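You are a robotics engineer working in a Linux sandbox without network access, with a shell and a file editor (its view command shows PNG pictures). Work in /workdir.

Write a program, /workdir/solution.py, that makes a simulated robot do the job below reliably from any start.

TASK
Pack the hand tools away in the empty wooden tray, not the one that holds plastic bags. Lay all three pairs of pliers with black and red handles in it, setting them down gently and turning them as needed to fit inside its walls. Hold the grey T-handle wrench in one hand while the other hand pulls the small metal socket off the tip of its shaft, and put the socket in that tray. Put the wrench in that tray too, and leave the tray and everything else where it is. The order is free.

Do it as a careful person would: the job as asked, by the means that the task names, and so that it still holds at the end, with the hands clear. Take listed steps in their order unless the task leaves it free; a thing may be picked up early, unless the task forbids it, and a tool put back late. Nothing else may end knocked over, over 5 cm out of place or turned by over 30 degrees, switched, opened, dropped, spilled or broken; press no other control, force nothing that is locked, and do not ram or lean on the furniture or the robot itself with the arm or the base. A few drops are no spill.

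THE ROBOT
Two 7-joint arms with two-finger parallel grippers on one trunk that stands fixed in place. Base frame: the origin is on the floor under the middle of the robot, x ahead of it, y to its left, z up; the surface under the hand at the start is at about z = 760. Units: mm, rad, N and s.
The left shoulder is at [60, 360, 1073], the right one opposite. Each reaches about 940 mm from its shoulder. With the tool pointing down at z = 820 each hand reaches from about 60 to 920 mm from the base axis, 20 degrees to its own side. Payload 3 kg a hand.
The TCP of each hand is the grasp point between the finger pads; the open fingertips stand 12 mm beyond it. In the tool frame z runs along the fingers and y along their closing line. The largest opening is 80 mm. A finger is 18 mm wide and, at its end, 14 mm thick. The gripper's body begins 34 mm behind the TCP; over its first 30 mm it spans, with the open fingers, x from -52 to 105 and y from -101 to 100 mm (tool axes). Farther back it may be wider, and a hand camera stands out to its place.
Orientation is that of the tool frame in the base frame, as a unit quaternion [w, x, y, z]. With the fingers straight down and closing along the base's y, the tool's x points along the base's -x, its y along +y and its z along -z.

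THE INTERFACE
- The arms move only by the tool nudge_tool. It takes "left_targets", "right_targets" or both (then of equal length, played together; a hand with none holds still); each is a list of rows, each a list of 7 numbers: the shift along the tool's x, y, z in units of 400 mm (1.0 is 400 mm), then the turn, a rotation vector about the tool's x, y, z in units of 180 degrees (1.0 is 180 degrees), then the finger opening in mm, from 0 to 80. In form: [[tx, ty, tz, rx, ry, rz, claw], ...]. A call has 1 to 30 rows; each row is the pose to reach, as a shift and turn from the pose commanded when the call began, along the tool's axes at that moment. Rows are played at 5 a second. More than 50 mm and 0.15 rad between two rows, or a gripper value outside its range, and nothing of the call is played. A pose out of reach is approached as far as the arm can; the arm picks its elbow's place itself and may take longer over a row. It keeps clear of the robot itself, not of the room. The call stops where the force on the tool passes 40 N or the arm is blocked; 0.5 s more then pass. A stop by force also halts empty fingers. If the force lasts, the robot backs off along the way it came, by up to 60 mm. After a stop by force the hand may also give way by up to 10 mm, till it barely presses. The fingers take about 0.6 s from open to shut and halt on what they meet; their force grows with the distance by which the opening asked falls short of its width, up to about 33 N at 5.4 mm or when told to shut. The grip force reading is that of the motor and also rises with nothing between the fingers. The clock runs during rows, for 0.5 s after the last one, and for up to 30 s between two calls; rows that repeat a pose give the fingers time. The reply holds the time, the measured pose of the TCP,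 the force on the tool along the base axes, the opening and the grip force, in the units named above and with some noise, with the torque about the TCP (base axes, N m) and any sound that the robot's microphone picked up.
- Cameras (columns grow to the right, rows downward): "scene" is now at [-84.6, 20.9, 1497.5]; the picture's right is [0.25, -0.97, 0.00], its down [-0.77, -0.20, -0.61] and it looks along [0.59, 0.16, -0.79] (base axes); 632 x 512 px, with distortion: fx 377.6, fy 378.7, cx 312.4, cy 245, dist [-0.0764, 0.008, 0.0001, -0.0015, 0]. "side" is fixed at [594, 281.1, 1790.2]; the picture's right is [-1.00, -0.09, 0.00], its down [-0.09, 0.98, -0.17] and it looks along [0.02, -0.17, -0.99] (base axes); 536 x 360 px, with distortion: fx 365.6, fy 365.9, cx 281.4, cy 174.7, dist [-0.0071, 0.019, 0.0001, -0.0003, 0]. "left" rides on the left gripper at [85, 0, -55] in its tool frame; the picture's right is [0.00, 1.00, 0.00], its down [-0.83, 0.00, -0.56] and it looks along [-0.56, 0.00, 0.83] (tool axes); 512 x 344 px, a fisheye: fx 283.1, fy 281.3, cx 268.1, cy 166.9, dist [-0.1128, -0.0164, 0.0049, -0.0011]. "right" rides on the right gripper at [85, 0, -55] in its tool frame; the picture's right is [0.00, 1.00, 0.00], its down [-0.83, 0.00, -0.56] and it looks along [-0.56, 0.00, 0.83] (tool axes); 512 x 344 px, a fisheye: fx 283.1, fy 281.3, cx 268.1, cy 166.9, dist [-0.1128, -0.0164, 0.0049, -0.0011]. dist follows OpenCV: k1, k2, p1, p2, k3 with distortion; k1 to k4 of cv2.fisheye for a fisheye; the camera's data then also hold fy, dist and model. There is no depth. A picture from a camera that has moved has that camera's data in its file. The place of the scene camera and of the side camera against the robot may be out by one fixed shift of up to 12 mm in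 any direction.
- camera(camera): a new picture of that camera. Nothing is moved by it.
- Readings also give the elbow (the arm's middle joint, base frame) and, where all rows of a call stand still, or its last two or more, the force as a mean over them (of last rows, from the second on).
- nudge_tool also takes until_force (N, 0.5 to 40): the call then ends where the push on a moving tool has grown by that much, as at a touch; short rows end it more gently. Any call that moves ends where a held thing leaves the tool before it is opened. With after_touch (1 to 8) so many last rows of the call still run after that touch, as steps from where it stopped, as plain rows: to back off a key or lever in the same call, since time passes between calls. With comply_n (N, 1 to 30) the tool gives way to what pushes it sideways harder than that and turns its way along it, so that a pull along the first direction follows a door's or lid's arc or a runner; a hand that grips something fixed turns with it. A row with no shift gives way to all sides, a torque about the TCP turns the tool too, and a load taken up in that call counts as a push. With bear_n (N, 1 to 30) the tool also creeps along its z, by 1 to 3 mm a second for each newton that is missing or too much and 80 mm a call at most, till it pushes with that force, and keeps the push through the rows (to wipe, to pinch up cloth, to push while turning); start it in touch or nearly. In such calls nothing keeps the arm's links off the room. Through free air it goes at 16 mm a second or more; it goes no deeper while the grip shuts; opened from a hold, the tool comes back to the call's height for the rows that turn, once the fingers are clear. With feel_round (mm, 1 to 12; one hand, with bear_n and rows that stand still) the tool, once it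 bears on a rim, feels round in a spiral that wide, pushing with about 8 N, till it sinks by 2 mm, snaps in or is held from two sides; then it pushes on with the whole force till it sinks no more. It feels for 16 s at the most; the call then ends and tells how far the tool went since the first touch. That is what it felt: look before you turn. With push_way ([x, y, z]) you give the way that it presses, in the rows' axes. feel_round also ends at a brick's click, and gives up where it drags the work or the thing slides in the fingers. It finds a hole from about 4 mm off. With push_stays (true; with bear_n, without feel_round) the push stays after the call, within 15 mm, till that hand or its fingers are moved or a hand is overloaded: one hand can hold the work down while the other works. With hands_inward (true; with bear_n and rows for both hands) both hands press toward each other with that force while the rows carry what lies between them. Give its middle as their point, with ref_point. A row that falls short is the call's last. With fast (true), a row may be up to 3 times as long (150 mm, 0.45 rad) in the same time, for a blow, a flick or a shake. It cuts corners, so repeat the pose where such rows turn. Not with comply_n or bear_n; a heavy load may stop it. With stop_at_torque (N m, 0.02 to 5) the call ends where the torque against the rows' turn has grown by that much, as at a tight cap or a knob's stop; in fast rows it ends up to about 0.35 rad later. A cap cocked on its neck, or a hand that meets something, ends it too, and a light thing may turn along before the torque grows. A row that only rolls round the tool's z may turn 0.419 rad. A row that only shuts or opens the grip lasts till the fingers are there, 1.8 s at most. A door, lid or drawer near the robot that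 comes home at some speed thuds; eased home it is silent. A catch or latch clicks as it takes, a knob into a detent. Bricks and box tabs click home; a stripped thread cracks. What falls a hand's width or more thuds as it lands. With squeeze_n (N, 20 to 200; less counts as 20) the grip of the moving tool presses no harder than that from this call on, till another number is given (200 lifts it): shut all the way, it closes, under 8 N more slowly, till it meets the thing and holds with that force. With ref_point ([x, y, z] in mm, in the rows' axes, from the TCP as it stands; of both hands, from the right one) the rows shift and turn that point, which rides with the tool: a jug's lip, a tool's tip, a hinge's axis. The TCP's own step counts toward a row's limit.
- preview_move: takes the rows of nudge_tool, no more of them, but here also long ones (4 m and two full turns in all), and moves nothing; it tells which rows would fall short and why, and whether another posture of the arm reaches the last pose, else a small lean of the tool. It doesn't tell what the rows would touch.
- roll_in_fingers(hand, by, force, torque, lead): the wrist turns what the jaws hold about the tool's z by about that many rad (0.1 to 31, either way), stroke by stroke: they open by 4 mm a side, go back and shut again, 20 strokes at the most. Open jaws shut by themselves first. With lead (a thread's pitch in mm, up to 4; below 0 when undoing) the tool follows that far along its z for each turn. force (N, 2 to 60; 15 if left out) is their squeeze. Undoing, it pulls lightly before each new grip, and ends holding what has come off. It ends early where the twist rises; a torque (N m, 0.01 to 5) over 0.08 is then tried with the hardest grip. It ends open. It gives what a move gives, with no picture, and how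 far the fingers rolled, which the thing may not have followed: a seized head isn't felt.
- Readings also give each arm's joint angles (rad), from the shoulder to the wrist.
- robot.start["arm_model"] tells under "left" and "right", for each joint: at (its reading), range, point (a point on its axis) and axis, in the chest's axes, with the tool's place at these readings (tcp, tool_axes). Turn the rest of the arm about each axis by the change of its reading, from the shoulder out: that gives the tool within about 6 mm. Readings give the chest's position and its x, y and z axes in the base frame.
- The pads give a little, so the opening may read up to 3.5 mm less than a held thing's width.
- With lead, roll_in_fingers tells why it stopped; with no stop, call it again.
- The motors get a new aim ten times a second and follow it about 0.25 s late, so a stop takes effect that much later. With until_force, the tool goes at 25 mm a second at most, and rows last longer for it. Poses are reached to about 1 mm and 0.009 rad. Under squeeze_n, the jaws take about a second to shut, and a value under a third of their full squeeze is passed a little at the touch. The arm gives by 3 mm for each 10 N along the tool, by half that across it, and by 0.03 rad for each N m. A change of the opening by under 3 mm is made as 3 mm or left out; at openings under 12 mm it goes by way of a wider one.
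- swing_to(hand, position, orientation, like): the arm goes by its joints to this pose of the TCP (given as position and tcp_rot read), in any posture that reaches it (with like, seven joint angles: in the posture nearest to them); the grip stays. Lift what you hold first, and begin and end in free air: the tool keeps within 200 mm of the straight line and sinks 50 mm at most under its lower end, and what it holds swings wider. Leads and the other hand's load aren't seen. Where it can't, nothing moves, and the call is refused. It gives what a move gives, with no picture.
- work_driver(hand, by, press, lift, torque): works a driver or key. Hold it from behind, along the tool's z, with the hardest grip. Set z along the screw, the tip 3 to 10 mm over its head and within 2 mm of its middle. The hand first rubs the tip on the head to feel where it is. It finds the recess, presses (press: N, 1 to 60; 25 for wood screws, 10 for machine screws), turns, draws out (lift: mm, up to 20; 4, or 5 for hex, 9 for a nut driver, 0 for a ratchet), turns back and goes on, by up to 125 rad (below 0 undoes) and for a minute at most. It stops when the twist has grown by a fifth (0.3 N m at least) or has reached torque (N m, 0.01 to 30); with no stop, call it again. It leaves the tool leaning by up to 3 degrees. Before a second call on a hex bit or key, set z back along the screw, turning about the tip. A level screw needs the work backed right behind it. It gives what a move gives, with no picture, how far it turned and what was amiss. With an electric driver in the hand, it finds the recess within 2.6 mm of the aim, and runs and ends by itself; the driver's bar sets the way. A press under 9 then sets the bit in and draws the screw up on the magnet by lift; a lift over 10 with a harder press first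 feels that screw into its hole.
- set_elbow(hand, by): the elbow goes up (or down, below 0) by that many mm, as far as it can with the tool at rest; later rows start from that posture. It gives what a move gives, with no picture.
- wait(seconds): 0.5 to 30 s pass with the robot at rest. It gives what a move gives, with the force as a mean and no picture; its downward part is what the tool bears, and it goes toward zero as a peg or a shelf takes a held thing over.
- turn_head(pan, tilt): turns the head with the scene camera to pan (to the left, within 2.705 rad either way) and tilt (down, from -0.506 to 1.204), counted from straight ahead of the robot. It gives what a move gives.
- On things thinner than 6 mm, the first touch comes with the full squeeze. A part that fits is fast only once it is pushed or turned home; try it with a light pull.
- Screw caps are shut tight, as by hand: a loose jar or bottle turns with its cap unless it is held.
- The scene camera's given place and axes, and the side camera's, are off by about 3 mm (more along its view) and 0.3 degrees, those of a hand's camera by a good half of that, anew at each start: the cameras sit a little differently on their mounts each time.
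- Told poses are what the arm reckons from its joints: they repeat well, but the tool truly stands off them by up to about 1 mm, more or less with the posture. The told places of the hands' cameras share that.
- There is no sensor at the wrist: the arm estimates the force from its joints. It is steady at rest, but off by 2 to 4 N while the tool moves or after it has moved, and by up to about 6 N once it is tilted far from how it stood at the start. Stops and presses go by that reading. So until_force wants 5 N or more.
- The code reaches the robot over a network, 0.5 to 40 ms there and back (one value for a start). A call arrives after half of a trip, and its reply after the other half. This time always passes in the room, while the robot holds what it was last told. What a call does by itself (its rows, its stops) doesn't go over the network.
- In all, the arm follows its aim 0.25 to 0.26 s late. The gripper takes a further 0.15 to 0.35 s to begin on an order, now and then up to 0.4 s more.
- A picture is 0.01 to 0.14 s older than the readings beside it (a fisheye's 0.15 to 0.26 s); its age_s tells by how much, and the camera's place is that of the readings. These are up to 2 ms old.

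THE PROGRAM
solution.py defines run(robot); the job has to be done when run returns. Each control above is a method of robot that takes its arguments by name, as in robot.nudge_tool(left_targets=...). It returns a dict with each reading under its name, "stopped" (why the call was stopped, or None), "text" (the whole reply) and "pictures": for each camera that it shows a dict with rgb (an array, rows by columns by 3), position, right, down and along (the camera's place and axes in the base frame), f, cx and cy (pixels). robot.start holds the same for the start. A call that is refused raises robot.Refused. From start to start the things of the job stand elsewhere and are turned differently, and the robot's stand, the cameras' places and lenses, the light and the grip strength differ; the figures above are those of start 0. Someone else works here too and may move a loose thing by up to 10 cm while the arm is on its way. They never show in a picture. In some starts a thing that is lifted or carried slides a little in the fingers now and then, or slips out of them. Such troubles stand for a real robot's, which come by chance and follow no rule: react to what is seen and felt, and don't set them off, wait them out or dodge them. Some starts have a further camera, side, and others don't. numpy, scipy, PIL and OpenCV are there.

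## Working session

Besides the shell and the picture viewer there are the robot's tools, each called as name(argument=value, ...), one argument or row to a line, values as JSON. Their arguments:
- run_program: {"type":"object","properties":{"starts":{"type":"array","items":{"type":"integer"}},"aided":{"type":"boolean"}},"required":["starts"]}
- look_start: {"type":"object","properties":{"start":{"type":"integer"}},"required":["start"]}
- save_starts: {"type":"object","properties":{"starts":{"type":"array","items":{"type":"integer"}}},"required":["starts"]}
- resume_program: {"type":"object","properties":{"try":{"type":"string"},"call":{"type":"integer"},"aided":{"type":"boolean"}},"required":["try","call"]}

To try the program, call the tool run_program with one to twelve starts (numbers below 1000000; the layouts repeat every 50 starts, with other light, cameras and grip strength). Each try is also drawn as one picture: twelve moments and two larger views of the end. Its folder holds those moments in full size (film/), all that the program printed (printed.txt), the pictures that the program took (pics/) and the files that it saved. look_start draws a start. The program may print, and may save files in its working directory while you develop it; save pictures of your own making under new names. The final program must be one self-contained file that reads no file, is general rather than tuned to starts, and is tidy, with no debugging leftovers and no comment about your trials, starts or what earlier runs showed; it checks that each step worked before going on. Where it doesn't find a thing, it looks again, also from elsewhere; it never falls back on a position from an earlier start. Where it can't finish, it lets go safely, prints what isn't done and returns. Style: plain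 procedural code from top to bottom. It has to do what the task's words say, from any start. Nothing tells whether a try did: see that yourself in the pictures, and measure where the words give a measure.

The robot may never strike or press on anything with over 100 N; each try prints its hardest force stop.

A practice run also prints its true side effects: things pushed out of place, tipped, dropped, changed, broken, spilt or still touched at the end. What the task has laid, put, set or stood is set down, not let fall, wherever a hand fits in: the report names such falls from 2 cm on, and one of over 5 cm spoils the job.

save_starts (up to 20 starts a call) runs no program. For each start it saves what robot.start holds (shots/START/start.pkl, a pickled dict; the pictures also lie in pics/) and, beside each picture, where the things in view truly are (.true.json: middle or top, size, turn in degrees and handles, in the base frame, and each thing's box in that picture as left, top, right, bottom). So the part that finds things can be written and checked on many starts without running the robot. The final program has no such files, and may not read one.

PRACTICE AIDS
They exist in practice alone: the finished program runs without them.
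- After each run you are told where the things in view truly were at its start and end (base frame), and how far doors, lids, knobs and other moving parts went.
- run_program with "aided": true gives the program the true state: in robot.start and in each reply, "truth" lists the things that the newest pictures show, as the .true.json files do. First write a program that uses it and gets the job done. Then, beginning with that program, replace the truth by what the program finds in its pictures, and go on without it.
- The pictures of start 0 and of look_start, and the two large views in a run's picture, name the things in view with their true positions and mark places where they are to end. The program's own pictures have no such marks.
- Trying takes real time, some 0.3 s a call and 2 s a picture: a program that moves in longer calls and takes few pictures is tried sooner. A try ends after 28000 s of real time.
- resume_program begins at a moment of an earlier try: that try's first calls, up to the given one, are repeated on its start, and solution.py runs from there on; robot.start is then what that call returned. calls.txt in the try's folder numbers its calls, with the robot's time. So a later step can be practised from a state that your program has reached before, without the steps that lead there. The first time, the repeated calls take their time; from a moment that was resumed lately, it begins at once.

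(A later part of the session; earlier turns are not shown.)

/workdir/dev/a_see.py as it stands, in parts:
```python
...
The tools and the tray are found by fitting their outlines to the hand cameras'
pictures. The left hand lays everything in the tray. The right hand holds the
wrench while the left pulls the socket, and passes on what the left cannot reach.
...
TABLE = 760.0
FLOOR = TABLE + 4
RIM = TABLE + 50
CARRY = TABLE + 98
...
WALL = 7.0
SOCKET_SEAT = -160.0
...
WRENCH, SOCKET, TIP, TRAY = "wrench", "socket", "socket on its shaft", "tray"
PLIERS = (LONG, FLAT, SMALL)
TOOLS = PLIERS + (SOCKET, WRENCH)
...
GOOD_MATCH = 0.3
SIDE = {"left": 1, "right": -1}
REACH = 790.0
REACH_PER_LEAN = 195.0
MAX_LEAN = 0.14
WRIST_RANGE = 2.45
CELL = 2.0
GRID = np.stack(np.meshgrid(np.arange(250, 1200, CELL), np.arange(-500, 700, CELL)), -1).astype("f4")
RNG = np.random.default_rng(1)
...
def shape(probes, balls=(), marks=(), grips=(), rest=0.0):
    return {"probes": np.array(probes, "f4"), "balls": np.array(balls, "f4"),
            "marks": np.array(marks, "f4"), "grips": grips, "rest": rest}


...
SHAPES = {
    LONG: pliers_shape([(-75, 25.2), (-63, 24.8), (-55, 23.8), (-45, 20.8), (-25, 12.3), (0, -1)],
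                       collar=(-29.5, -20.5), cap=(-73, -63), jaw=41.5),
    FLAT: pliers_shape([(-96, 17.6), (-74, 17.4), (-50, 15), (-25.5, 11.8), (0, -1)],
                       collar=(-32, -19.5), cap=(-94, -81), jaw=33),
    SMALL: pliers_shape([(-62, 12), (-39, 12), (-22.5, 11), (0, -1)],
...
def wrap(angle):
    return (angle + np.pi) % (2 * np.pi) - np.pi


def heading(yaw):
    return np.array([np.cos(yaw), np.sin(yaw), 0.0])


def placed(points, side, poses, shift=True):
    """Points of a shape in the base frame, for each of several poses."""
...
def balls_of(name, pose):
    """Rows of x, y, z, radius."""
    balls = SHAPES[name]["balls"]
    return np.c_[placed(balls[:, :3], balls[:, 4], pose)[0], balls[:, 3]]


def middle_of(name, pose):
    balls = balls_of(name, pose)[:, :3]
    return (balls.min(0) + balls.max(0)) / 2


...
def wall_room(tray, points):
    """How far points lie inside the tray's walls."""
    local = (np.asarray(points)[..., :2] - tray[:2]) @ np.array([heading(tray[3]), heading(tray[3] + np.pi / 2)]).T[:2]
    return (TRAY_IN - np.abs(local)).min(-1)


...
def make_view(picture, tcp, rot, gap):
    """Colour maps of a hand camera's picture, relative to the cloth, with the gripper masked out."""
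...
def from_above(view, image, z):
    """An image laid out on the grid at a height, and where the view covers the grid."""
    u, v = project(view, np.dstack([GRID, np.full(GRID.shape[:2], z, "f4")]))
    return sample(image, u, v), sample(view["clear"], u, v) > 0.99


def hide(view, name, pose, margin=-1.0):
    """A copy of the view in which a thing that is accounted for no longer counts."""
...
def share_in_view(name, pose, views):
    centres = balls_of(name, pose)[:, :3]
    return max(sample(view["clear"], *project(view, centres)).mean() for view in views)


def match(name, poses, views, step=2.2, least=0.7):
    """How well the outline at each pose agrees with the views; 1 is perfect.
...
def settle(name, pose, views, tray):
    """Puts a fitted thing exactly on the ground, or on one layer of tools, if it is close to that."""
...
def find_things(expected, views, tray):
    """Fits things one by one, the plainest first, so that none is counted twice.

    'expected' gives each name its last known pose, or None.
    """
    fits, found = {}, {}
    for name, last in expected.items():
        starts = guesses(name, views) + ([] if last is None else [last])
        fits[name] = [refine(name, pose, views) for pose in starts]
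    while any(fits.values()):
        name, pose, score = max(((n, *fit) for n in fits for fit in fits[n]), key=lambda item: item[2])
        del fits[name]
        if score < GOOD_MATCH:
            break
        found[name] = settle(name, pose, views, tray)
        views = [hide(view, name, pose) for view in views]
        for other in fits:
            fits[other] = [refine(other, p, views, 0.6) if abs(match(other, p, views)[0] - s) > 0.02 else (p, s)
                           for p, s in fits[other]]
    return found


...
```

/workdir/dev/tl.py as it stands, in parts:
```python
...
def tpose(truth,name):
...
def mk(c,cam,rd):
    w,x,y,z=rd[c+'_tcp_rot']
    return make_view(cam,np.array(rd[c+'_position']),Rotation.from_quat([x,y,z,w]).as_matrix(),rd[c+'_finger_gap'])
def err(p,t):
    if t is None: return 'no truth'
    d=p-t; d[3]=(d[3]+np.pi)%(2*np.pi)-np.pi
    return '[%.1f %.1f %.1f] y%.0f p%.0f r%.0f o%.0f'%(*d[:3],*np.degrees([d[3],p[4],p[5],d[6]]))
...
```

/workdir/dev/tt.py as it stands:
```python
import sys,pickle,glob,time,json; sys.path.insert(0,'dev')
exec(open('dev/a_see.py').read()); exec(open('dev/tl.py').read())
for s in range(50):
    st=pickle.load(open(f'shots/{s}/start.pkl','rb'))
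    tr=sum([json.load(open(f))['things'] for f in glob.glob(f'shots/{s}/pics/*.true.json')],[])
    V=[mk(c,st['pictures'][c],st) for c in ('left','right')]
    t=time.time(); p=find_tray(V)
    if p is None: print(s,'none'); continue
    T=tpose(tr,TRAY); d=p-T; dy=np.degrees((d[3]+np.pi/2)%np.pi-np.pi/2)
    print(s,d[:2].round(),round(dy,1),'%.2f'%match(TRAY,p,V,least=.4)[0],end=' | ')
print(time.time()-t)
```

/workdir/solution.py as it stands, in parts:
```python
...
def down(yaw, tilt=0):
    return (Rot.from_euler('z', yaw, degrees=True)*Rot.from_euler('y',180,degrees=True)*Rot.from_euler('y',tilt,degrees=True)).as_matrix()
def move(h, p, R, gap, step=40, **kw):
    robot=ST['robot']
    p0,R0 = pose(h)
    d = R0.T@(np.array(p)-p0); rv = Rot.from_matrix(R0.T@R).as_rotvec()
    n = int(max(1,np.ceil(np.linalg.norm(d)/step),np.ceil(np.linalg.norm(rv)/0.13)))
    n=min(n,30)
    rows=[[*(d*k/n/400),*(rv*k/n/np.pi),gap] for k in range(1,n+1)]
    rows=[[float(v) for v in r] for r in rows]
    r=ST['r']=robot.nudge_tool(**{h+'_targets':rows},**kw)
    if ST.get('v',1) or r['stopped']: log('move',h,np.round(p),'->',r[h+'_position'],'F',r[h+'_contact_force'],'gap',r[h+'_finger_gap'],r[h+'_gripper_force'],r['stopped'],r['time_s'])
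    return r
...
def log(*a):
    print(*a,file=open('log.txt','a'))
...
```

```bash
cd /workdir; python - <<'EOF'
s=open('dev/a_see.py').read()
s=s.replace('''    """Fits things one by one, the plainest first, so that none is counted twice.

    'expected' gives each name its last known pose, or None.
''','''    """Fits things one by one, the plainest first, so that none is counted twice.

    'expected' gives each name its last known pose, or None. Returns the pose and score of those seen.
''').replace("found[name] = settle(name, pose, views, tray)","found[name] = settle(name, pose, views, tray), score")
open('dev/a_see.py','w').write(s)
EOF
cat > dev/b_act.py <<'EOF'


# ---------------------------------------------------------------- arms
# A tool pose is [x, y, z, yaw, lean x, lean y]: the fingers point down, close
# across the yaw and may lean a little outward to reach farther.

def other_hand(hand):
    return "right" if hand == "left" else "left"


def from_shoulder(hand, points):
    """Level distance and bearing of points from the hand's shoulder."""
    x, y = (np.asarray(points)[..., :2] - [60, 360 * SIDE[hand]]).T
    return np.hypot(x, y), np.arctan2(y, x)


def lean_needed(hand, points):
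    return np.maximum(from_shoulder(hand, points)[0] - REACH, 0) / REACH_PER_LEAN


def wrist_middle(hand, points):
    """The yaw at which the last joint stands in the middle of its range."""
    return from_shoulder(hand, points)[1] - SIDE[hand] * np.pi / 4


def reaches(hand, points, yaw):
    return (lean_needed(hand, points) <= MAX_LEAN) & (np.abs(wrap(yaw - wrist_middle(hand, points))) < WRIST_RANGE)


def tool_at(hand, point, yaw):
    lean = lean_needed(hand, point) * heading(from_shoulder(hand, point)[1])
    return np.array([*point[:3], yaw, *lean[:2]])


def at_height(tool, z):
    return np.array([*tool[:2], z, *tool[3:]])


def tool_axes(tool):
    return (Rotation.from_rotvec([tool[5], -tool[4], 0]) * Rotation.from_euler("ZY", [tool[3], np.pi])).as_matrix()


def tool_frame(job, hand):
    w, x, y, z = job["reading"][hand + "_tcp_rot"]
    return np.array(job["reading"][hand + "_position"], float), Rotation.from_quat([x, y, z, w]).as_matrix()


def tool_pose(job, hand):
    tcp, rot = tool_frame(job, hand)
    return np.array([*tcp, np.arctan2(-rot[1, 0], -rot[0, 0]), *rot[:2, 2]])


def finger_gap(job, hand):
    return job["reading"][hand + "_finger_gap"]


def nudge(job, hand, rows, **options):
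    """Plays rows of shift and turn with the hand's present opening; False if the call was stopped."""
    rows = [[float(value) for value in (*row, job["opening"][hand])] for row in rows]
    job["reading"] = job["robot"].nudge_tool(**{hand + "_targets": rows}, **options)
    if job["held"][hand] and finger_gap(job, hand) < 4:
        name = job["held"][hand]["name"]
        print(f"The {name} slipped out of the {hand} hand.")
        job["known"][name] = held_pose(job, hand)
        job["held"][hand] = None
    return not job["reading"]["stopped"]


def set_fingers(job, hand, opening):
    job["opening"][hand] = opening
    nudge(job, hand, [np.zeros(6)] * 2)


def move(job, hand, goal, step=35.0, **options):
    """Goes straight to a tool pose, turning the way that the wrist allows; True if it arrived."""
    start, goal = tool_pose(job, hand), np.array(goal, float)
    for tool in (start, goal):
        tool[3] = wrist_middle(hand, tool) + wrap(tool[3] - wrist_middle(hand, tool))
    count = int(max(np.linalg.norm(goal[:3] - start[:3]) / step, np.linalg.norm(goal[3:] - start[3:]) / 0.12)) + 1
    path = [*np.linspace(start, goal, count + 1)[1:], goal]
    for part in np.array_split(path, len(path) // 24 + 1):
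        tcp, rot = tool_frame(job, hand)
        rows = [[*(tool[:3] - tcp) @ rot / 400, *Rotation.from_matrix(rot.T @ tool_axes(tool)).as_rotvec() / np.pi]
                for tool in part]
        if not nudge(job, hand, rows, **options):
            return False
    return np.linalg.norm(tool_pose(job, hand)[:3] - goal[:3]) < 5


def travel(job, hand, goal):
    """Goes to a tool pose by a way that stays above the things on the table; True if it arrived."""
    here = tool_pose(job, hand)
    if here[2] < CARRY - 5 and not move(job, hand, at_height(here, CARRY), 15):
        return False
    if not move(job, hand, at_height(goal, max(goal[2], CARRY))):
        return False
    return goal[2] >= CARRY or move(job, hand, goal, 15)


def feel_down(job, hand, goal):
    """Sinks slowly to a tool pose or to the first touch; gives the height that is left."""
    for _ in range(2):
        if tool_pose(job, hand)[2] > goal[2] + 14:
            move(job, hand, at_height(goal, goal[2] + 12), 5, until_force=7)
    if tool_pose(job, hand)[2] <= goal[2] + 14:
        move(job, hand, goal, 2, until_force=6)
    return tool_pose(job, hand)[2] - goal[2]


def park(job, hand):
    """Takes an empty hand out of the way, to its own side."""
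    here, goal = tool_pose(job, hand), tool_at(hand, [380, 480 * SIDE[hand], TABLE + 260], 0.0)
    if job["held"][hand] is None and np.linalg.norm(here[:3] - goal[:3]) > 10:
        if here[2] < TABLE + 140:
            move(job, hand, at_height(here, TABLE + 140), 25)
        move(job, hand, goal, 45)


def upright(rot):
    return Rotation.from_matrix(rot) * Rotation.from_euler("y", np.pi)


def note_held(job, hand, pose):
    """Keeps a thing's pose as seen from the hand that holds it."""
    tcp, rot = tool_frame(job, hand)
    back = upright(rot).inv()
    angles = (back * Rotation.from_euler("ZYX", pose[3:6])).as_euler("ZYX")
    job["held"][hand]["pose"] = np.array([*back.apply(pose[:3] - tcp), *angles, pose[6]])


def held_pose(job, hand):
    tcp, rot = tool_frame(job, hand)
    pose = job["held"][hand]["pose"]
    angles = (upright(rot) * Rotation.from_euler("ZYX", pose[3:6])).as_euler("ZYX")
    return np.array([*(tcp + upright(rot).apply(pose[:3])), *angles, pose[6]])


# ---------------------------------------------------------------- looking

def look(job, hand):
    picture = job["robot"].camera(camera=hand)["pictures"][hand]
    return make_view(picture, *tool_frame(job, hand), finger_gap(job, hand))


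def look_twice(job, hand, point, height, yaw):
    """Two views of a point from the left and the right, with the TCP so high above it."""
    park(job, other_hand(hand))
    if job["held"][hand] is None:
        job["opening"][hand] = 80
    centre = point + heading(yaw) * (85 - 0.52 * (height + 55)) + [0, 0, height]
    distance, bearing = from_shoulder(hand, centre)
    centre -= heading(bearing) * max(distance - (REACH - 25), 0)
    sides = [centre + heading(yaw + s * np.pi / 2) * 0.3 * height for s in (1, -1)]
    views = []
    for side in sorted(sides, key=lambda side: np.linalg.norm(side - tool_pose(job, hand)[:3])):
        travel(job, hand, tool_at(hand, side, yaw))
        views.append(look(job, hand))
    return views


def map_clutter(job, views):
    """Marks on the grid whatever is not known to be bare cloth, leaving out the tools."""
    bare, seen = 0, 0
    for view in views:
        for name, pose in job["known"].items():
            view = hide(view, name, pose, 4)
        cloth, covered = from_above(view, view["bare"], TABLE)
        bare, seen = bare + cloth * covered, seen + covered
    clutter = cv2.morphologyEx((bare <= 0.45 * seen).astype("u1"), cv2.MORPH_OPEN, np.ones((3, 3)))
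    job["clutter"] = (clutter > 0) & (room_round(obstacles(job, TRAY)) > 12)


def survey(job, names, x=660):
    """Looks over the table with both hands for the named things and the tray."""
    views, best = [], {}
    for hand, y in (("right", -90), ("left", 290)):
        pair = look_twice(job, hand, np.array([x, y, TABLE]), 260, 0.0)
        views += pair
        expected = {name: job["known"].get(name) for name in TOOLS if name != SOCKET or SOCKET in names}
        for name, (pose, score) in find_things(expected, pair, job["tray"]).items():
            if name in names and score > best.get(name, 0):
                job["known"][name], best[name] = pose, score
    if job["tray"] is None:
        job["tray"] = find_tray(views)
    if job["clutter"] is None:
        map_clutter(job, views)
    return set(best)


def locate_tray(job):
    """Measures the tray from above where it was last seen; False if it is not there."""
    for height, turn in ((230, 0), (300, 0.7), (300, -0.7)):
        point = np.array([*job["tray"][:2], TABLE])
        views = look_twice(job, "left", point, height, from_shoulder("left", point)[1] + turn)
        if job["held"]["left"]:
            views[1] = hide(views[1], job["held"]["left"]["name"], held_pose(job, "left"), 3)
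        tray = find_tray(views)
        if tray is not None:
            job["tray"] = tray
            return True
    return False


def tray_still_there(job, views):
    if share_in_view(TRAY, job["tray"], views) < 0.2:
        return True
    nearby = job["tray"] + RNG.uniform(-1, 1, (200, 7)) * [5, 5, 0, 0.02, 0, 0, 0]
    return match(TRAY, nearby, views, 3.0, 0.1).max() > 0.7 * GOOD_MATCH


def inspect(job, hand, name, height, turn):
    """Looks where a thing was last known and updates all tools in view; True if that one was seen."""
    point = np.array([*middle_of(name, job["known"][name])[:2], TABLE])
    views = look_twice(job, hand, point, height, from_shoulder(hand, point)[1] + turn)
    expected = {other: pose for other, pose in job["known"].items()
                if other == name or share_in_view(other, pose, views) > 0.4}
    found = find_things(expected, views, job["tray"])
    job["known"].update({other: pose for other, (pose, _) in found.items()})
    return name in found


def locate(job, hand, name):
    """Finds a thing where it was last known, then from higher up and other sides, then anywhere."""
    if name in job["known"]:
        for height, turn in ((140, 0), (220, 0), (150, 1.2), (150, -1.2)):
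            looker = hand if lean_needed(hand, job["known"][name]) <= MAX_LEAN else nearer_hand(job["known"][name])
            if inspect(job, looker, name, height, turn * SIDE[looker] * (1 if turn < 0 else 0.8)):
                return True
    for x in (660, 480, 820):
        if name in survey(job, [name], x) and inspect(job, nearer_hand(job["known"][name]), name, 140, 0):
            return True
    return False


def nearer_hand(point):
    return "left" if point[1] > 0 else "right"


def check_in_hand(job, hand):
    """Measures how a thing lies in the fingers now; gives the view with that thing left out."""
    name, view = job["held"][hand]["name"], look(job, hand)
    if name != SOCKET:
        pose, score = refine(name, held_pose(job, hand), [view], 1.5, fixed=(5,), least=0.4)
        if score > GOOD_MATCH:
            note_held(job, hand, pose)
    return hide(view, name, held_pose(job, hand), 3)


# ---------------------------------------------------------------- planning

def socket_seat(wrench):
    return np.array([*placed([[SOCKET_SEAT, 0, 0]], 0, wrench)[0, 0], *wrench[3:]])


def body_of(job, name, pose):
    """A thing's balls; the wrench has the socket on it until that is pulled."""
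    if name == WRENCH and not job["socket_off"]:
        return np.vstack([balls_of(WRENCH, pose), balls_of(SOCKET, socket_seat(pose))])
    return balls_of(name, pose)


def obstacles(job, *left_out):
    """Balls of the tray and of the tools that lie about."""
    things = {**job["known"], TRAY: job["tray"]}
    return np.vstack([np.zeros((0, 4))] + [body_of(job, name, pose) for name, pose in things.items()
                                           if name not in left_out])


def in_tray(job, name):
    balls = balls_of(name, job["known"][name])
    return (wall_room(job["tray"], balls) > 0).all() and (balls[:, 2] < RIM - 5).all()


def finger_room(tool, opening, balls):
    """The gap between the balls and the fingers as they come down open and then close."""
    x, y, z = ((balls[:, :3] - tool[:3]) @ tool_axes(tool)).T
    outer = opening / 2 + 14 + np.clip((-6 - z) * 2 / 3, 0, 14)
    beyond = np.array([np.abs(x) - 9, np.abs(y) - outer, z - 12])
    return (np.linalg.norm(np.maximum(beyond, 0), axis=0) + np.minimum(beyond.max(0), 0) - balls[:, 3]).min()


def opening_for(name, pose, tool):
    balls = balls_of(name, pose)
    x, y, _ = ((balls[:, :3] - tool[:3]) @ tool_axes(tool)).T
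    return 2 * (np.abs(y) + balls[:, 3])[np.abs(x) < 9 + balls[:, 3] / 2].max() + 15


def grip_tool(hand, pose, grip):
    x, y, turn, rise = grip[:4]
    return tool_at(hand, placed([[x, y, 0]], 0, pose)[0, 0] + [0, 0, rise], pose[3] + turn)


def best_grip(job, hand, name, variety=0.0):
    """The score and the grip with the most room for the fingers; below 0 it is a doubtful one."""
    pose, others, best = job["known"][name], obstacles(job, name), (-np.inf, None)
    for_pulling = name == WRENCH and not job["socket_off"]
    for x, y, turn, rise, preference in SHAPES[name]["grips"][:1 if for_pulling else None]:
        for flip in (0, np.pi):
            grip = (x, y, turn + flip, rise)
            tool = grip_tool(hand, pose, grip)
            opening = opening_for(name, pose, tool)
            if reaches(hand, tool, tool[3]) and opening <= 80:
                score = (9 + preference - 2 * (bool(flip) != for_pulling) + variety * RNG.normal()
                         + 2 * min(finger_room(tool, opening, others) - 2, 0) - 30 * lean_needed(hand, tool))
                best = max(best, (score, grip), key=lambda item: item[0])
    return best


def cells_of(points):
    col, row = np.moveaxis(np.round((points[..., :2] - GRID[0, 0]) / CELL).astype(int), -1, 0)
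    return np.ravel_multi_index((row, col), GRID.shape[:2], mode="clip")


def room_round(balls, taken=False):
    """For each cell of the grid, the level distance to the nearest ball or taken cell."""
    free = np.ones(GRID.shape[:2], "u1") - np.uint8(taken)
    for x, y, _, radius in balls:
        col, row = np.round(([x, y] - GRID[0, 0]) / CELL)
        cv2.circle(free, (int(col), int(row)), int(round(radius / CELL)), 0, -1)
    return np.minimum(cv2.distanceTransform(free, cv2.DIST_L2, 5) * CELL, 100)


def load_of(job, name):
    """Balls of a thing and of the opened fingers, round an upright tool at the origin."""
    held = next((held for held in job["held"].values() if held and held["name"] == name), None)
    if held:
        pose, opening = held["pose"], held["opening"]
    else:
        x, y, _, rise, _ = SHAPES[name]["grips"][0]
        pose = np.array([-x, -y, -rise, 0, 0, 0, job["known"][name][6] if name in job["known"] else 0])
        opening = opening_for(name, pose, np.zeros(6))
    fingers = [[0, s * (opening / 2 + 6), 0, 10] for s in (1, -1)]
    body = balls_of(name, pose) if name == WRENCH and not held else body_of(job, name, pose)
    return np.vstack([body, fingers])


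def spread_out(hand, points, yaws):
    """All reachable poses of an upright tool at these points and yaws, in the form of things' poses."""
    poses = np.zeros((len(points) * len(yaws), 7))
    poses[:, :2], poses[:, 3] = np.repeat(points, len(yaws), 0), np.tile(yaws, len(points))
    return poses[reaches(hand, poses, poses[:, 3])]


def wall_margin(tray, load, poses):
    """The gap between the tray's walls and a load, whose fingers are wider at the rim's height."""
    wide = np.vstack([load, load[-2:] + [[0, 13, 0, 2], [0, -13, 0, 2]]])
    return (wall_room(tray, placed(wide[:, :3], 0, poses)) - wide[:, 3]).min(1)


def plan_tray(job, name):
    """A tool pose that lays the thing in the tray and leaves room for those still to come, or None."""
    tray = job["tray"]
    names = [name] + [other for other in TOOLS if other != name and not (other in job["known"] and in_tray(job, other))]
    points = GRID[::3, ::3][wall_room(tray, GRID[::3, ::3]) > 15]
    poses = spread_out("left", points, tray[3] + np.radians(np.arange(0, 360, 15)))
    options = {}
    for other in names:
        load = load_of(job, other)
        walls = wall_margin(tray, load, poses)
        fits = poses[walls > 2]
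        if len(fits):
            centres = placed(load[:, :3], 0, fits)
            options[other] = {"poses": fits, "centres": centres, "cells": cells_of(centres), "radii": load[:, 3],
                              "walls": walls[walls > 2] - 3, "lean": 50 * lean_needed("left", fits)}
    if name not in options:
        return None
    lying, best = room_round(obstacles(job, TRAY)), (-np.inf, None)
    for _ in range(20):
        rooms, scores, chosen = {}, {}, {}
        order = list(RNG.permutation(list(options)))
        for turn, other in enumerate(order * 3):
            option = options[other]
            room = np.min([lying] + [rooms[key] for key in rooms if key != other], 0)
            gaps = room.take(option["cells"]) - option["radii"]
            score = np.minimum(np.minimum(gaps.min(1), option["walls"]), 16) - option["lean"]
            score += 0.05 * np.minimum(gaps, 20).mean(1)
            if turn < len(order):
                pick = np.argmax(score + 3 * RNG.normal(size=len(score)))
            else:
                pick = np.argmax(score + 0.02 * option["walls"])
            rooms[other] = room_round(np.c_[option["centres"][pick], option["radii"]])
            scores[other], chosen[other] = score[pick], option["poses"][pick]
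        best = max(best, (min(scores.values()), chosen[name]), key=lambda item: item[0])
        if best[0] > 12:
            break
    return tool_at("left", best[1], best[1][3])


def plan_table(job, hand, load, yaws):
    """The pose of an upright tool that has a load over bare cloth in the reach of both hands."""
    points = GRID[::5, ::5].reshape(-1, 2)
    away = points - tool_pose(job, other_hand(hand))[:2]
    usable = (lean_needed("left", points) == 0) & (lean_needed("right", points) == 0) & (points[:, 0] > 450)
    usable &= (np.linalg.norm(away, axis=1) > 240) & (away[:, 1] * SIDE[hand] > 140)
    poses = spread_out(hand, points[usable], yaws)
    room = room_round(obstacles(job), job["clutter"] | (wall_room(job["tray"], GRID) > -WALL - 12))
    gaps = room.take(cells_of(placed(load[:, :3], 0, poses))) - load[:, 3]
    here = tool_pose(job, hand)
    score = np.minimum(gaps.min(1), 22) + 0.2 * np.minimum(gaps, 22).mean(1)
    score -= 0.03 * np.linalg.norm(poses[:, :2] - here[:2], axis=1) + 1.5 * np.abs(wrap(poses[:, 3] - here[3]))
    pose = poses[np.argmax(score)]
    return tool_at(hand, pose, pose[3])


# ---------------------------------------------------------------- handling

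def grasp(job, hand, name, pose, grip):
    """Checks from just above that the thing is still there and shuts the fingers on it; True if they hold it."""
    tool = grip_tool(hand, pose, grip)
    opening = job["opening"][hand] = min(opening_for(name, pose, tool), 80)
    if not travel(job, hand, at_height(tool, tool[2] + 60)):
        return False
    seen, score = refine(name, pose, [look(job, hand)], 0.7, fixed=(2, 4, 5), least=0.4)
    if score < GOOD_MATCH or np.linalg.norm(seen[:2] - pose[:2]) > 8:
        return False
    tool = grip_tool(hand, seen, grip)
    move(job, hand, at_height(tool, tool[2] + 45), 10)
    if feel_down(job, hand, tool) > 4:
        return False
    set_fingers(job, hand, 0)
    if not 6 < finger_gap(job, hand) < opening - 7:
        set_fingers(job, hand, opening)
        return False
    name = SOCKET if name == TIP else name
    job["known"].pop(name, None)
    job["laid"].discard(name)
    job["held"][hand] = {"name": name, "opening": min(finger_gap(job, hand) + 13, 80),
                         "stand": SHAPES[name]["rest"] + grip[3]}
    note_held(job, hand, seen)
    return True


def lift(job, hand):
    """Raises what a hand has grasped and sees how it hangs; True if it is still held."""
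    move(job, hand, at_height(tool_pose(job, hand), CARRY), 12)
    if job["held"][hand]:
        check_in_hand(job, hand)
    return job["held"][hand] is not None


def release(job, hand):
    held = job["held"][hand]
    job["known"][held["name"]] = held_pose(job, hand)
    job["held"][hand] = None
    set_fingers(job, hand, held["opening"])
    move(job, hand, at_height(tool_pose(job, hand), CARRY), 12)


def set_down(job, hand, tool, ground, highest):
    """Lowers the held thing till it touches and lets go, unless it is stopped too high; True if it let go."""
    left_over = feel_down(job, hand, at_height(tool, ground + job["held"][hand]["stand"] - 3))
    if job["held"][hand] is None or left_over > highest:
        return False
    release(job, hand)
    return True


def lay_on_table(job, hand):
    for attempt in range(3):
        if job["held"][hand]:
            tool = plan_table(job, hand, load_of(job, job["held"][hand]["name"]), np.radians(np.arange(0, 360, 15)))
            travel(job, hand, at_height(tool, CARRY))
        if job["held"][hand] and not set_down(job, hand, tool, TABLE, 14 if attempt < 2 else np.inf):
            job["clutter"] |= np.linalg.norm(GRID - tool[:2], axis=2) < 25


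def lay_in_tray(job):
    """Lays what the left hand holds in the tray, or on the table if that cannot be done now."""
    name = job["held"]["left"]["name"]
    for attempt in range(5):
        tool = plan_tray(job, name) if job["held"]["left"] else None
        if tool is None:
            break
        if not travel(job, "left", at_height(tool, CARRY)):
            continue
        if not tray_still_there(job, [check_in_hand(job, "left")]):
            locate_tray(job)
            continue
        if wall_margin(job["tray"], load_of(job, name), [*tool[:4], 0, 0, 0])[0] < 2:
            continue
        if set_down(job, "left", tool, FLOOR, 22):
            job["laid"].add(name)
            return
    lay_on_table(job, "left")


def fetch(job, hand, name):
    """Picks up a thing that was just located; True if the hand holds it.

    Where only the other hand has a good grip, that one moves the thing into reach instead.
    """
    variety = 1.5 * job["tries"].get(name, 0)
    job["tries"][name] = job["tries"].get(name, 0) + 1
    score, grip = best_grip(job, hand, name, variety)
    other_score, other_grip = best_grip(job, other_hand(hand), name, variety)
    leans = lean_needed(hand, job["known"][name]) > lean_needed(other_hand(hand), job["known"][name]) + 0.02
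    taker = hand
    if other_grip and (grip is None or leans or score < other_score - 6):
        taker, grip = other_hand(hand), other_grip
    if grip is None:
        return False
    park(job, other_hand(taker))
    if not (grasp(job, taker, name, job["known"][name], grip) and lift(job, taker)):
        return False
    if taker != hand:
        lay_on_table(job, taker)
    return taker == hand


def pack(job, name):
    """Works on a loose thing till it is seen lying in the tray."""
    for _ in range(8):
        if not locate(job, "left", name):
            return
        if in_tray(job, name) and (name in job["laid"] or best_grip(job, "left", name)[0] < -4):
            return
        if fetch(job, "left", name):
            lay_in_tray(job)


def see_socket_on_shaft(job, height):
    """The socket's pose on the wrench that the right hand holds up, or None."""
    wrench = held_pose(job, "right")
    views = look_twice(job, "left", socket_seat(wrench)[:3] - 15 * heading(wrench[3]), height, wrench[3])
    seats = [socket_seat(wrench + [0, 0, 0, 0, pitch, 0, 0]) for pitch in (0, -0.07, -0.14, 0.07)]
    pose, _ = max((refine(TIP, seat, views, 1.3) for seat in seats), key=lambda fit: fit[1])
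    return pose if match(SOCKET, pose, views)[0] > 0.7 * GOOD_MATCH else None


def draw_socket(job):
    """Pulls the socket off the wrench that the right hand holds up."""
    pulled = False
    for height in (100, 85, 115, 100):
        if job["held"]["right"] is None:
            break
        pose = see_socket_on_shaft(job, height)
        if pose is None and pulled:
            job["socket_off"] = True
            return
        if pose is None or not grasp(job, "left", TIP, pose, (-4, 0, 0, 5)):
            continue
        pulled = True
        way = pose[:3] - held_pose(job, "right")[:3]
        way = np.array([*way / np.linalg.norm(way), 0, 0, 0])
        start = tool_pose(job, "left")
        if move(job, "left", start + 42 * way, 3) and job["held"]["left"] and job["held"]["right"]:
            job["socket_off"] = True
            move(job, "left", at_height(start + 100 * way, CARRY), 15)
            return
        if job["held"]["left"] and job["held"]["right"]:
            release(job, "left")
    if job["held"]["left"]:
        set_down(job, "left", tool_pose(job, "left"), TABLE, np.inf)
    job["known"].pop(SOCKET, None)


def pull_socket(job):
    """Holds the wrench in the right hand, pulls the socket with the left and lays the wrench down."""
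    for _ in range(7):
        if job["socket_off"] or not locate(job, "right", WRENCH):
            return
        if not fetch(job, "right", WRENCH):
            continue
        load = load_of(job, WRENCH)
        load = np.vstack([load, load[-3] + [*(load[-3, :2] - load[-6, :2]) * -2.5, 0, 12]])
        tool = plan_table(job, "right", load, np.radians([-75, -60, -45]) - job["held"]["right"]["pose"][3])
        if travel(job, "right", at_height(tool, TABLE + 75)):
            draw_socket(job)
        if job["held"]["left"] is None:
            park(job, "left")
        lay_on_table(job, "right")


def do_job(job):
    """Does the whole job; gives the names of the things that are not seen in the tray at the end."""
    loose = list(PLIERS) + [WRENCH]
    for x in (660, 820, 480):
        if job["tray"] is None or any(name not in job["known"] for name in loose):
            survey(job, [name for name in loose if name not in job["known"]], x)
    if job["tray"] is None or not locate_tray(job):
        print("The empty tray was not found.")
        return TOOLS
    waiting = list(PLIERS)
    while waiting:
        waiting.sort(key=lambda name: ease_of_taking(job, name))
        pack(job, waiting.pop())
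    pull_socket(job)
    if job["held"]["left"]:
        park(job, "right")
        lay_in_tray(job)
    if job["socket_off"]:
        pack(job, SOCKET)
    pack(job, WRENCH)
    missing = not_in_tray(job)
    for name in missing:
        if name != SOCKET or job["socket_off"]:
            pack(job, name)
    return not_in_tray(job) if missing else missing


def ease_of_taking(job, name):
    if name not in job["known"]:
        return -np.inf
    return max(best_grip(job, hand, name)[0] for hand in SIDE) + job["known"][name][2]


def not_in_tray(job):
    """Looks at the tray and gives the names of the things that are not seen lying in it."""
    locate_tray(job)
    point = np.array([*job["tray"][:2], TABLE])
    views = look_twice(job, "left", point, 200, from_shoulder("left", point)[1])
    found = find_things({name: job["known"].get(name) for name in TOOLS}, views, job["tray"])
    job["known"].update({name: pose for name, (pose, _) in found.items()})
    return [name for name in TOOLS if name not in found or not in_tray(job, name)]


def run(robot):
    job = {"robot": robot, "reading": robot.start, "opening": {"left": 80, "right": 80},
           "held": {"left": None, "right": None}, "known": {}, "laid": set(), "tries": {},
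           "tray": None, "clutter": None, "socket_off": False}
    try:
        missing = do_job(job)
    except robot.Refused as refusal:
        print("The robot refused a move:", refusal)
        missing = [name for name in TOOLS if name not in job["laid"]]
    for hand in SIDE:
        if job["held"][hand]:
            set_down(job, hand, tool_pose(job, hand), TABLE, np.inf)
        park(job, hand)
    if not job["socket_off"]:
        print("Not done: the socket is still on the wrench.")
    for name in missing:
        print(f"Not done: the {name} was not seen lying in the tray.")
    if job["socket_off"] and not missing:
        print("All tools are in the tray.")
EOF
cat > dev/c_dev.py <<'EOF'


# ======== practice harness (not part of the final program)
import pickle, time, traceback
exec_tl = None
DEV = {"pics": [], "truth": [], "job": None}
def dlog(*a):
    job = DEV["job"]
    print("%6.1f" % (job["reading"]["time_s"] if job else 0), *a, file=open("log.txt", "a"))
def fmt(v):
    if isinstance(v, np.ndarray) and v.ndim == 1 and len(v) in (6, 7):
        return "[%.0f %.0f %.1f|%s]" % (*v[:3], " ".join("%.0f" % a for a in np.degrees(v[3:])))
    if isinstance(v, np.ndarray): return str(v.round(1)) if v.size < 8 else "arr"
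    if isinstance(v, (float, np.floating)): return "%.2f" % v
    if isinstance(v, dict): return "" if "robot" in v else "view" if "maps" in v else "{" + ", ".join(f"{k[:5]}:{fmt(x)}" for k, x in v.items()) + "}"
    if isinstance(v, (list, tuple)): return "(" + " ".join(fmt(x) for x in v) + ")"
    return str(v)
def wrap_log(fname, before=False):
    f = globals()[fname]
    def g(*a, **k):
        if a and isinstance(a[0], dict) and "robot" in a[0]: DEV["job"] = a[0]
        if before: dlog(">", fname, *[fmt(x) for x in a])
        t = time.process_time(); r = f(*a, **k)
        dlog(" ", fname, *([] if before else [fmt(x) for x in a]), "->", fmt(r), *(["cpu %.1f" % (time.process_time() - t)] if fname.startswith("plan") else []))
        return r
    globals()[fname] = g
_nudge = nudge
def nudge(job, hand, rows, **o):
    DEV["job"] = job
    r = _nudge(job, hand, rows, **o); R = job["reading"]
    if R["stopped"] or not np.any(rows[-1]):
        dlog("    nudge", hand, fmt(tool_pose(job, hand)), "F", R[hand + "_contact_force"], "gap", R[hand + "_finger_gap"], R[hand + "_gripper_force"], R["stopped"])
    return r
_move = move
def move(job, hand, goal, step=35.0, **o):
    r = _move(job, hand, goal, step, **o); R = job["reading"]
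    if not r and not R["stopped"]: dlog("    SHORT", hand, fmt(np.array(goal)), fmt(tool_pose(job, hand)), R[hand + "_joint angles"])
    if step == 3: dlog("    pull", fmt(tool_pose(job, hand)), R["left_contact_force"], R["right_contact_force"], R["left_finger_gap"], R["right_finger_gap"])
    return r
def look(job, hand):
    r = job["robot"].camera(camera=hand)
    picture = r["pictures"][hand]
    DEV["truth"] = r.get("truth") or []
    DEV["pics"].append((hand, picture, DEV["truth"], {k: v for k, v in job["reading"].items() if k.startswith(hand) or k == "time_s"},
                        {k: v for k, v in job["known"].items()}, job["tray"], {h: (v["name"], held_pose(job, h)) for h, v in job["held"].items() if v}))
    view = make_view(picture, *tool_frame(job, hand), finger_gap(job, hand)); view["id"] = len(DEV["pics"]) - 1
    return view
_find_things = find_things
def find_things(expected, views, tray, *a):
    r = _find_things(expected, views, tray, *a)
    truth = sum([DEV["pics"][v["id"]][2] for v in views], [])
    dlog("  find", [v["id"] for v in views], "missing", [n for n in expected if n not in r], *["\n           %-6s %.2f %s err %s" % (n[:6], s, fmt(p), err(p, tpose(truth, n))) for n, (p, s) in r.items()])
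    return r
_refine = refine
def refine(name, pose, views, size=1.0, fixed=(), least=0.7):
    r = _refine(name, pose, views, size, fixed, least)
    if (len(views) == 1 and name != TRAY) or name == TIP:
        dlog("    fit", name[:6], [v["id"] for v in views], "%.2f" % r[1], fmt(np.array(pose)), "->", fmt(r[0]), "err", err(r[0], tpose(DEV["truth"], name)))
    return r
_find_tray = find_tray
def find_tray(views):
    r = _find_tray(views); truth = sum([DEV["pics"][v["id"]][2] for v in views], [])
    dlog("  tray", [v["id"] for v in views], None if r is None else (fmt(r), "%.2f" % match(TRAY, r, views, least=.4)[0], err(r, tpose(truth, TRAY))))
    return r
for _n in ("pack", "pull_socket", "grasp", "lay_in_tray", "lay_on_table", "not_in_tray", "draw_socket"): wrap_log(_n, True)
for _n in ("plan_tray", "feel_down", "tray_still_there"): wrap_log(_n)
_plan_table = plan_table
def plan_table(job, hand, load, yaws):
    r = _plan_table(job, hand, load, yaws)
    room = room_round(obstacles(job), job["clutter"] | (wall_room(job["tray"], GRID) > -WALL - 12))
    gap = (room.take(cells_of(placed(load[:, :3], 0, [*r[:4], 0, 0, 0]))) - load[:, 3]).min()
    dlog("  plan_table", hand, fmt(r), "gap %.0f" % gap)
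    return r
_run = run
def run(robot):
    try:
        _run(robot)
    except Exception:
        dlog(traceback.format_exc()); print(traceback.format_exc()[-600:])
    pickle.dump(DEV["pics"], open("pics.pkl", "wb"))
    if DEV["job"] and DEV["job"]["clutter"] is not None: cv2.imwrite("clutter.png", DEV["job"]["clutter"][::-1].astype("u1") * 255)
EOF
cat > dev/build.sh <<'EOF'
cd /workdir
if [ "$1" = final ]; then cat dev/a_see.py dev/b_act.py > solution.py
else (cat dev/a_see.py dev/b_act.py; echo; sed '/^def draw/,$d' dev/tl.py; cat dev/c_dev.py) > solution.py; fi
python -c "import solution" && wc -l solution.py; rm -rf __pycache__
EOF
sh dev/build.sh
cat > dev/tplan.py <<'EOF'
import sys,pickle,glob,time,json
exec(open('dev/a_see.py').read()); exec(open('dev/b_act.py').read()); exec(open('dev/tl.py').read())
for s in [int(a) for a in sys.argv[1:]] or range(50):
    tr=sum([json.load(open(f))['things'] for f in glob.glob(f'shots/{s}/pics/*.true.json')],[])
    job={"held": {"left": None, "right": None}, "known": {}, "tray": tpose(tr,TRAY), "socket_off": True}
    out=[]; t=time.time()
    for n in TOOLS:
        tool=plan_tray(job,n)
        if tool is None: out.append('NONE'); continue
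        load=load_of(job,n); P=[*tool[:4],0,0,0]
        w=wall_margin(job['tray'],load,P)[0]
        g=(room_round(obstacles(job,TRAY)).take(cells_of(placed(load[:,:3],0,P)))-load[:,3]).min()
        x,y,_,rise,_=SHAPES[n]['grips'][0]
        job['known'][n]=np.array([*(tool[:2]-heading(tool[3])[:2]*x),FLOOR+SHAPES[n]['rest'],tool[3],0,0,0])
        out.append('%.0f/%.0f/%.0f'%(w,min(g,99),np.degrees(np.hypot(*tool[4:]))))
    print(s,*out,'t %.0f'%(time.time()-t))
EOF
python dev/tplan.py 0 1 2 7 11 22 23 38 40 41 17 20
```

```text
1143 solution.py
0 14/90/0 10/9/0 7/4/0 14/27/0 9/8/0 t 3
1 8/90/0 5/8/0 9/8/0 11/48/0 6/4/0 t 3
2 6/90/0 10/4/0 8/6/0 8/4/0 5/4/0 t 3
7 5/90/0 8/26/0 9/7/0 16/18/1 11/5/0 t 3
11 17/90/0 3/-0/2 5/2/0 7/13/0 4/4/0 t 3
22 7/90/0 9/2/0 9/6/0 15/26/0 10/3/0 t 3
23 5/90/0 9/90/0 10/5/0 14/28/0 8/4/0 t 3
38 19/90/0 17/10/7 3/-4/0 4/-1/0 3/-4/0 t 3
40 3/90/2 6/6/0 11/7/0 10/21/0 13/6/0 t 3
41 2/90/0 6/2/0 9/7/1 8/28/0 11/5/0 t 3
17 11/90/0 3/71/0 10/4/0 12/6/0 6/-2/0 t 3
20 10/90/0 5/19/0 13/6/0 11/8/0 7/3/0 t 3<string>:320: RuntimeWarning: overflow encountered in multiply
```

```bash
cd /workdir; python - <<'EOF'
s=open('dev/b_act.py').read()
a=s.index('def plan_tray'); b=s.index('def plan_table')
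new='''def tray_options(job, name):
    """Every reachable way to lay a thing between the tray's walls."""
    tray, load = job["tray"], load_of(job, name)
    points = GRID[::2, ::2][wall_room(tray, GRID[::2, ::2]) > 15]
    poses = spread_out("left", points, tray[3] + np.radians(np.arange(0, 360, 15)))
    poses = poses[RNG.random(len(poses)) < 0.6]
    walls = wall_margin(tray, load, poses)
    poses, walls = poses[walls > 2], walls[walls > 2]
    centres = placed(load[:, :3], 0, poses)
    return {"poses": poses, "centres": centres, "cells": cells_of(centres), "radii": load[:, 3],
            "walls": walls, "lean": 40 * lean_needed("left", poses)}


def option_scores(option, before, after):
    """The least gap of each option; the fingers only have to miss what is laid before."""
    gaps = np.c_[np.minimum(before, after).take(option["cells"][:, :-2]), before.take(option["cells"][:, -2:])]
    gaps -= option["radii"]
    least = np.minimum(np.minimum(gaps.min(1) + 5, option["walls"]), 14)
    return least - option["lean"] + 0.03 * np.minimum(gaps, 20).mean(1)


def plan_tray(job, name):
    """A tool pose that lays the thing in the tray and leaves room for those still to come, or None."""
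    to_come = [other for other in TOOLS if other != name and not (other in job["known"] and in_tray(job, other))]
    options = [tray_options(job, other) for other in [name] + to_come]
    if not len(options[0]["poses"]):
        return None
    options = [option for option in options if len(option["poses"])]
    lying, empty, best = room_round(obstacles(job, TRAY)), room_round([]), (-np.inf, None)
    for _ in range(25):
        bodies, loads = [empty] * len(options), [empty] * len(options)
        scores, chosen = np.zeros(len(options)), {}
        corner = heading(RNG.uniform(0, 2 * np.pi))
        by_size = np.argsort([len(option["poses"]) * RNG.uniform(0.3, 1) for option in options])
        for sweep in range(3):
            for k in by_size:
                option = options[k]
                score = option_scores(option, np.min([lying] + bodies[:k], 0), np.min([empty] + loads[k + 1:], 0))
                if sweep == 0:
                    pick = np.argmax(np.minimum(score, 11) + 0.04 * option["centres"].mean(1) @ corner
                                     + 0.5 * RNG.normal(size=len(score)))
                else:
                    pick = np.argmax(score)
                balls = np.c_[option["centres"][pick], option["radii"]]
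                bodies[k], loads[k] = room_round(balls[:-2]), room_round(balls)
                scores[k], chosen[k] = score[pick], option["poses"][pick]
        best = max(best, (scores.min() + 0.1 * scores.mean(), chosen[0]), key=lambda item: item[0])
        if best[0] > 14:
            break
    return tool_at("left", best[1], best[1][3])


'''
s=s[:a]+new+s[b:]
s=s.replace("return np.minimum(cv2.distanceTransform(free, cv2.DIST_L2, 5) * CELL, 100)","return np.minimum(cv2.distanceTransform(free, cv2.DIST_L2, 5), 50) * CELL")
open('dev/b_act.py','w').write(s)
EOF
python dev/tplan.py 0 1 2 7 11 22 23 38 40 41 17 20
```

```text
0 11/90/0 11/36/0 16/9/0 10/6/0 11/6/0 t 7
1 12/90/0 11/90/0 10/14/0 14/9/0 13/7/0 t 7
2 6/90/0 7/2/0 10/7/0 13/9/0 9/4/0 t 7
7 11/90/0 9/90/0 11/6/0 22/7/0 14/6/0 t 8
11 5/90/0 10/4/0 11/9/0 17/12/0 10/4/0 t 7
22 9/90/0 13/65/0 11/6/0 10/6/0 11/7/0 t 8
23 15/90/0 10/90/0 9/6/0 9/6/0 8/3/0 t 8
38 4/90/0 3/25/0 4/-2/0 14/33/8 5/-4/0 t 7
40 12/90/0 12/69/1 8/4/0 13/10/0 14/2/0 t 7
41 14/90/0 9/88/0 9/4/0 14/14/0 25/5/0 t 7
17 13/90/0 12/6/0 10/5/0 13/8/0 11/6/0 t 7
20 15/90/0 10/18/0 10/5/0 14/24/0 13/6/0 t 7
```

```bash
cd /workdir; sh dev/build.sh
```

```text
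1156 solution.py
```

run_program(
  starts=[0],
  aided=true,
)

```text
start 0: the program ran to its end; ended at 401 s after 276 calls; force stops 0; side effects: none; picture: runs/009_start0/film.png
truly, at the start (base frame, mm): long-nose pliers middle [744.0, -40.0, 782.0], turned -5.0 degrees; large wooden tray top [721.0, 388.0, 764.0], turned 85.0 degrees; flat-nose pliers middle [745.0, -29.0, 767.0], turned 0.0 degrees; small end pliers middle [707.0, -74.0, 767.0], turned 11.0 degrees; t-handle wrench middle [661.0, 33.0, 772.0], turned -80.0 degrees; large wooden tray middle [721.0, 388.0, 785.0], turned 85.0 degrees; small end pliers handle middle [698.0, -62.0, 767.0], turned to 0.0 degrees (shut 0.0, open 32.0); long-nose pliers handle middle [727.0, -13.0, 782.0], turned to -0.0 degrees (shut 0.0, open 32.0); buffing pad middle [510.0, 280.0, 775.0], turned -80.0 degrees; flat-nose pliers handle middle [728.0, -9.0, 767.0], turned to 0.0 degrees (shut 0.0, open 32.0); empty plastic bag middle [803.0, -117.0, 764.0], its own corners [[837.0, -13.0, 766.0], [713.0, -174.0, 766.0], [776.0, -220.0, 760.0], [895.0, -68.0, 769.0]], 91% lying open; electric guitar middle [485.0, -457.0, 812.0], turned -118.0 degrees; wax tin lid middle [390.0, 270.0, 780.0], turned -90.0 degrees; drill direction switch middle [847.0, -430.0, 928.0], slid to -4.0 (shut -4.0, open 4.0); neck volume shaft middle [416.0, -157.0, 815.0], turned to 0.0 degrees (shut 0.0, open 300.0); rag middle [805.0, -259.0, 769.0], its own corners [[825.0, -288.0, 774.0], [753.0, -224.0, 773.0], [819.0, -318.0, 782.0], [870.0, -239.0, 761.0]], 40% lying open
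truly, at the end (base frame, mm): long-nose pliers middle [694.0, 409.0, 771.0], turned 130.0 degrees; large wooden tray top [721.0, 388.0, 764.0], turned 85.0 degrees; flat-nose pliers middle [618.0, 390.0, 771.0], turned -80.0 degrees; small end pliers middle [764.0, 351.0, 771.0], turned 39.0 degrees; t-handle wrench middle [726.0, 424.0, 780.0], turned -113.0 degrees; large wooden tray middle [721.0, 388.0, 785.0], turned 85.0 degrees; parts box lid middle [410.0, -570.0, 805.0], turned to -0.0 degrees (shut 0.0, open 170.0); parts box clip middle [366.0, -529.0, 782.0], turned to -0.0 degrees (shut 0.0, open 80.0); parts box middle [408.0, -568.0, 773.0], turned -133.0 degrees; wax tin lid middle [390.0, 270.0, 780.0], turned -90.0 degrees; wax tin middle [390.0, 270.0, 771.0], turned -90.0 degrees; buffing pad middle [510.0, 280.0, 775.0], turned -80.0 degrees; electric guitar middle [485.0, -457.0, 812.0], turned -118.0 degrees; pickup switch middle [396.0, -184.0, 821.0], turned to -0.0 degrees (shut -20.0, open 20.0); flat-nose pliers handle middle [635.0, 410.0, 771.0], turned to 0.0 degrees (shut 0.0, open 32.0); foam neck rest middle [532.0, -720.0, 786.0], turned -86.0 degrees
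truly, parts that move: small end pliers handle turns from 0 (shut) to 32 (open) degrees: 0 at the start, 0 to 0 on the way, 0 at the end; long-nose pliers handle turns from 0 (shut) to 32 (open) degrees: -0 at the start, -0 to 0.4 on the way, 0.1 at the end; flat-nose pliers handle turns from 0 (shut) to 32 (open) degrees: 0 at the start, 0 to 0 on the way, 0 at the end; drill direction switch slides from -4 (shut) to 4 (open) mm: -4 at the start, -4 to -4 on the way, -4 at the end; neck volume shaft turns from 0 (shut) to 300 (open) degrees: 0 at the start, 0 to 0 on the way, 0 at the end; bridge volume shaft turns from 0 (shut) to 300 (open) degrees: 0 at the start, 0 to 0 on the way, 0 at the end; pickup switch turns from -20 (shut) to 20 (open) degrees: -0 at the start, -0 to -0 on the way, -0 at the end; neck tone shaft turns from 0 (shut) to 300 (open) degrees: 0 at the start, 0 to 0 on the way, 0 at the end
Not done: the socket was not seen lying in the tray.
```

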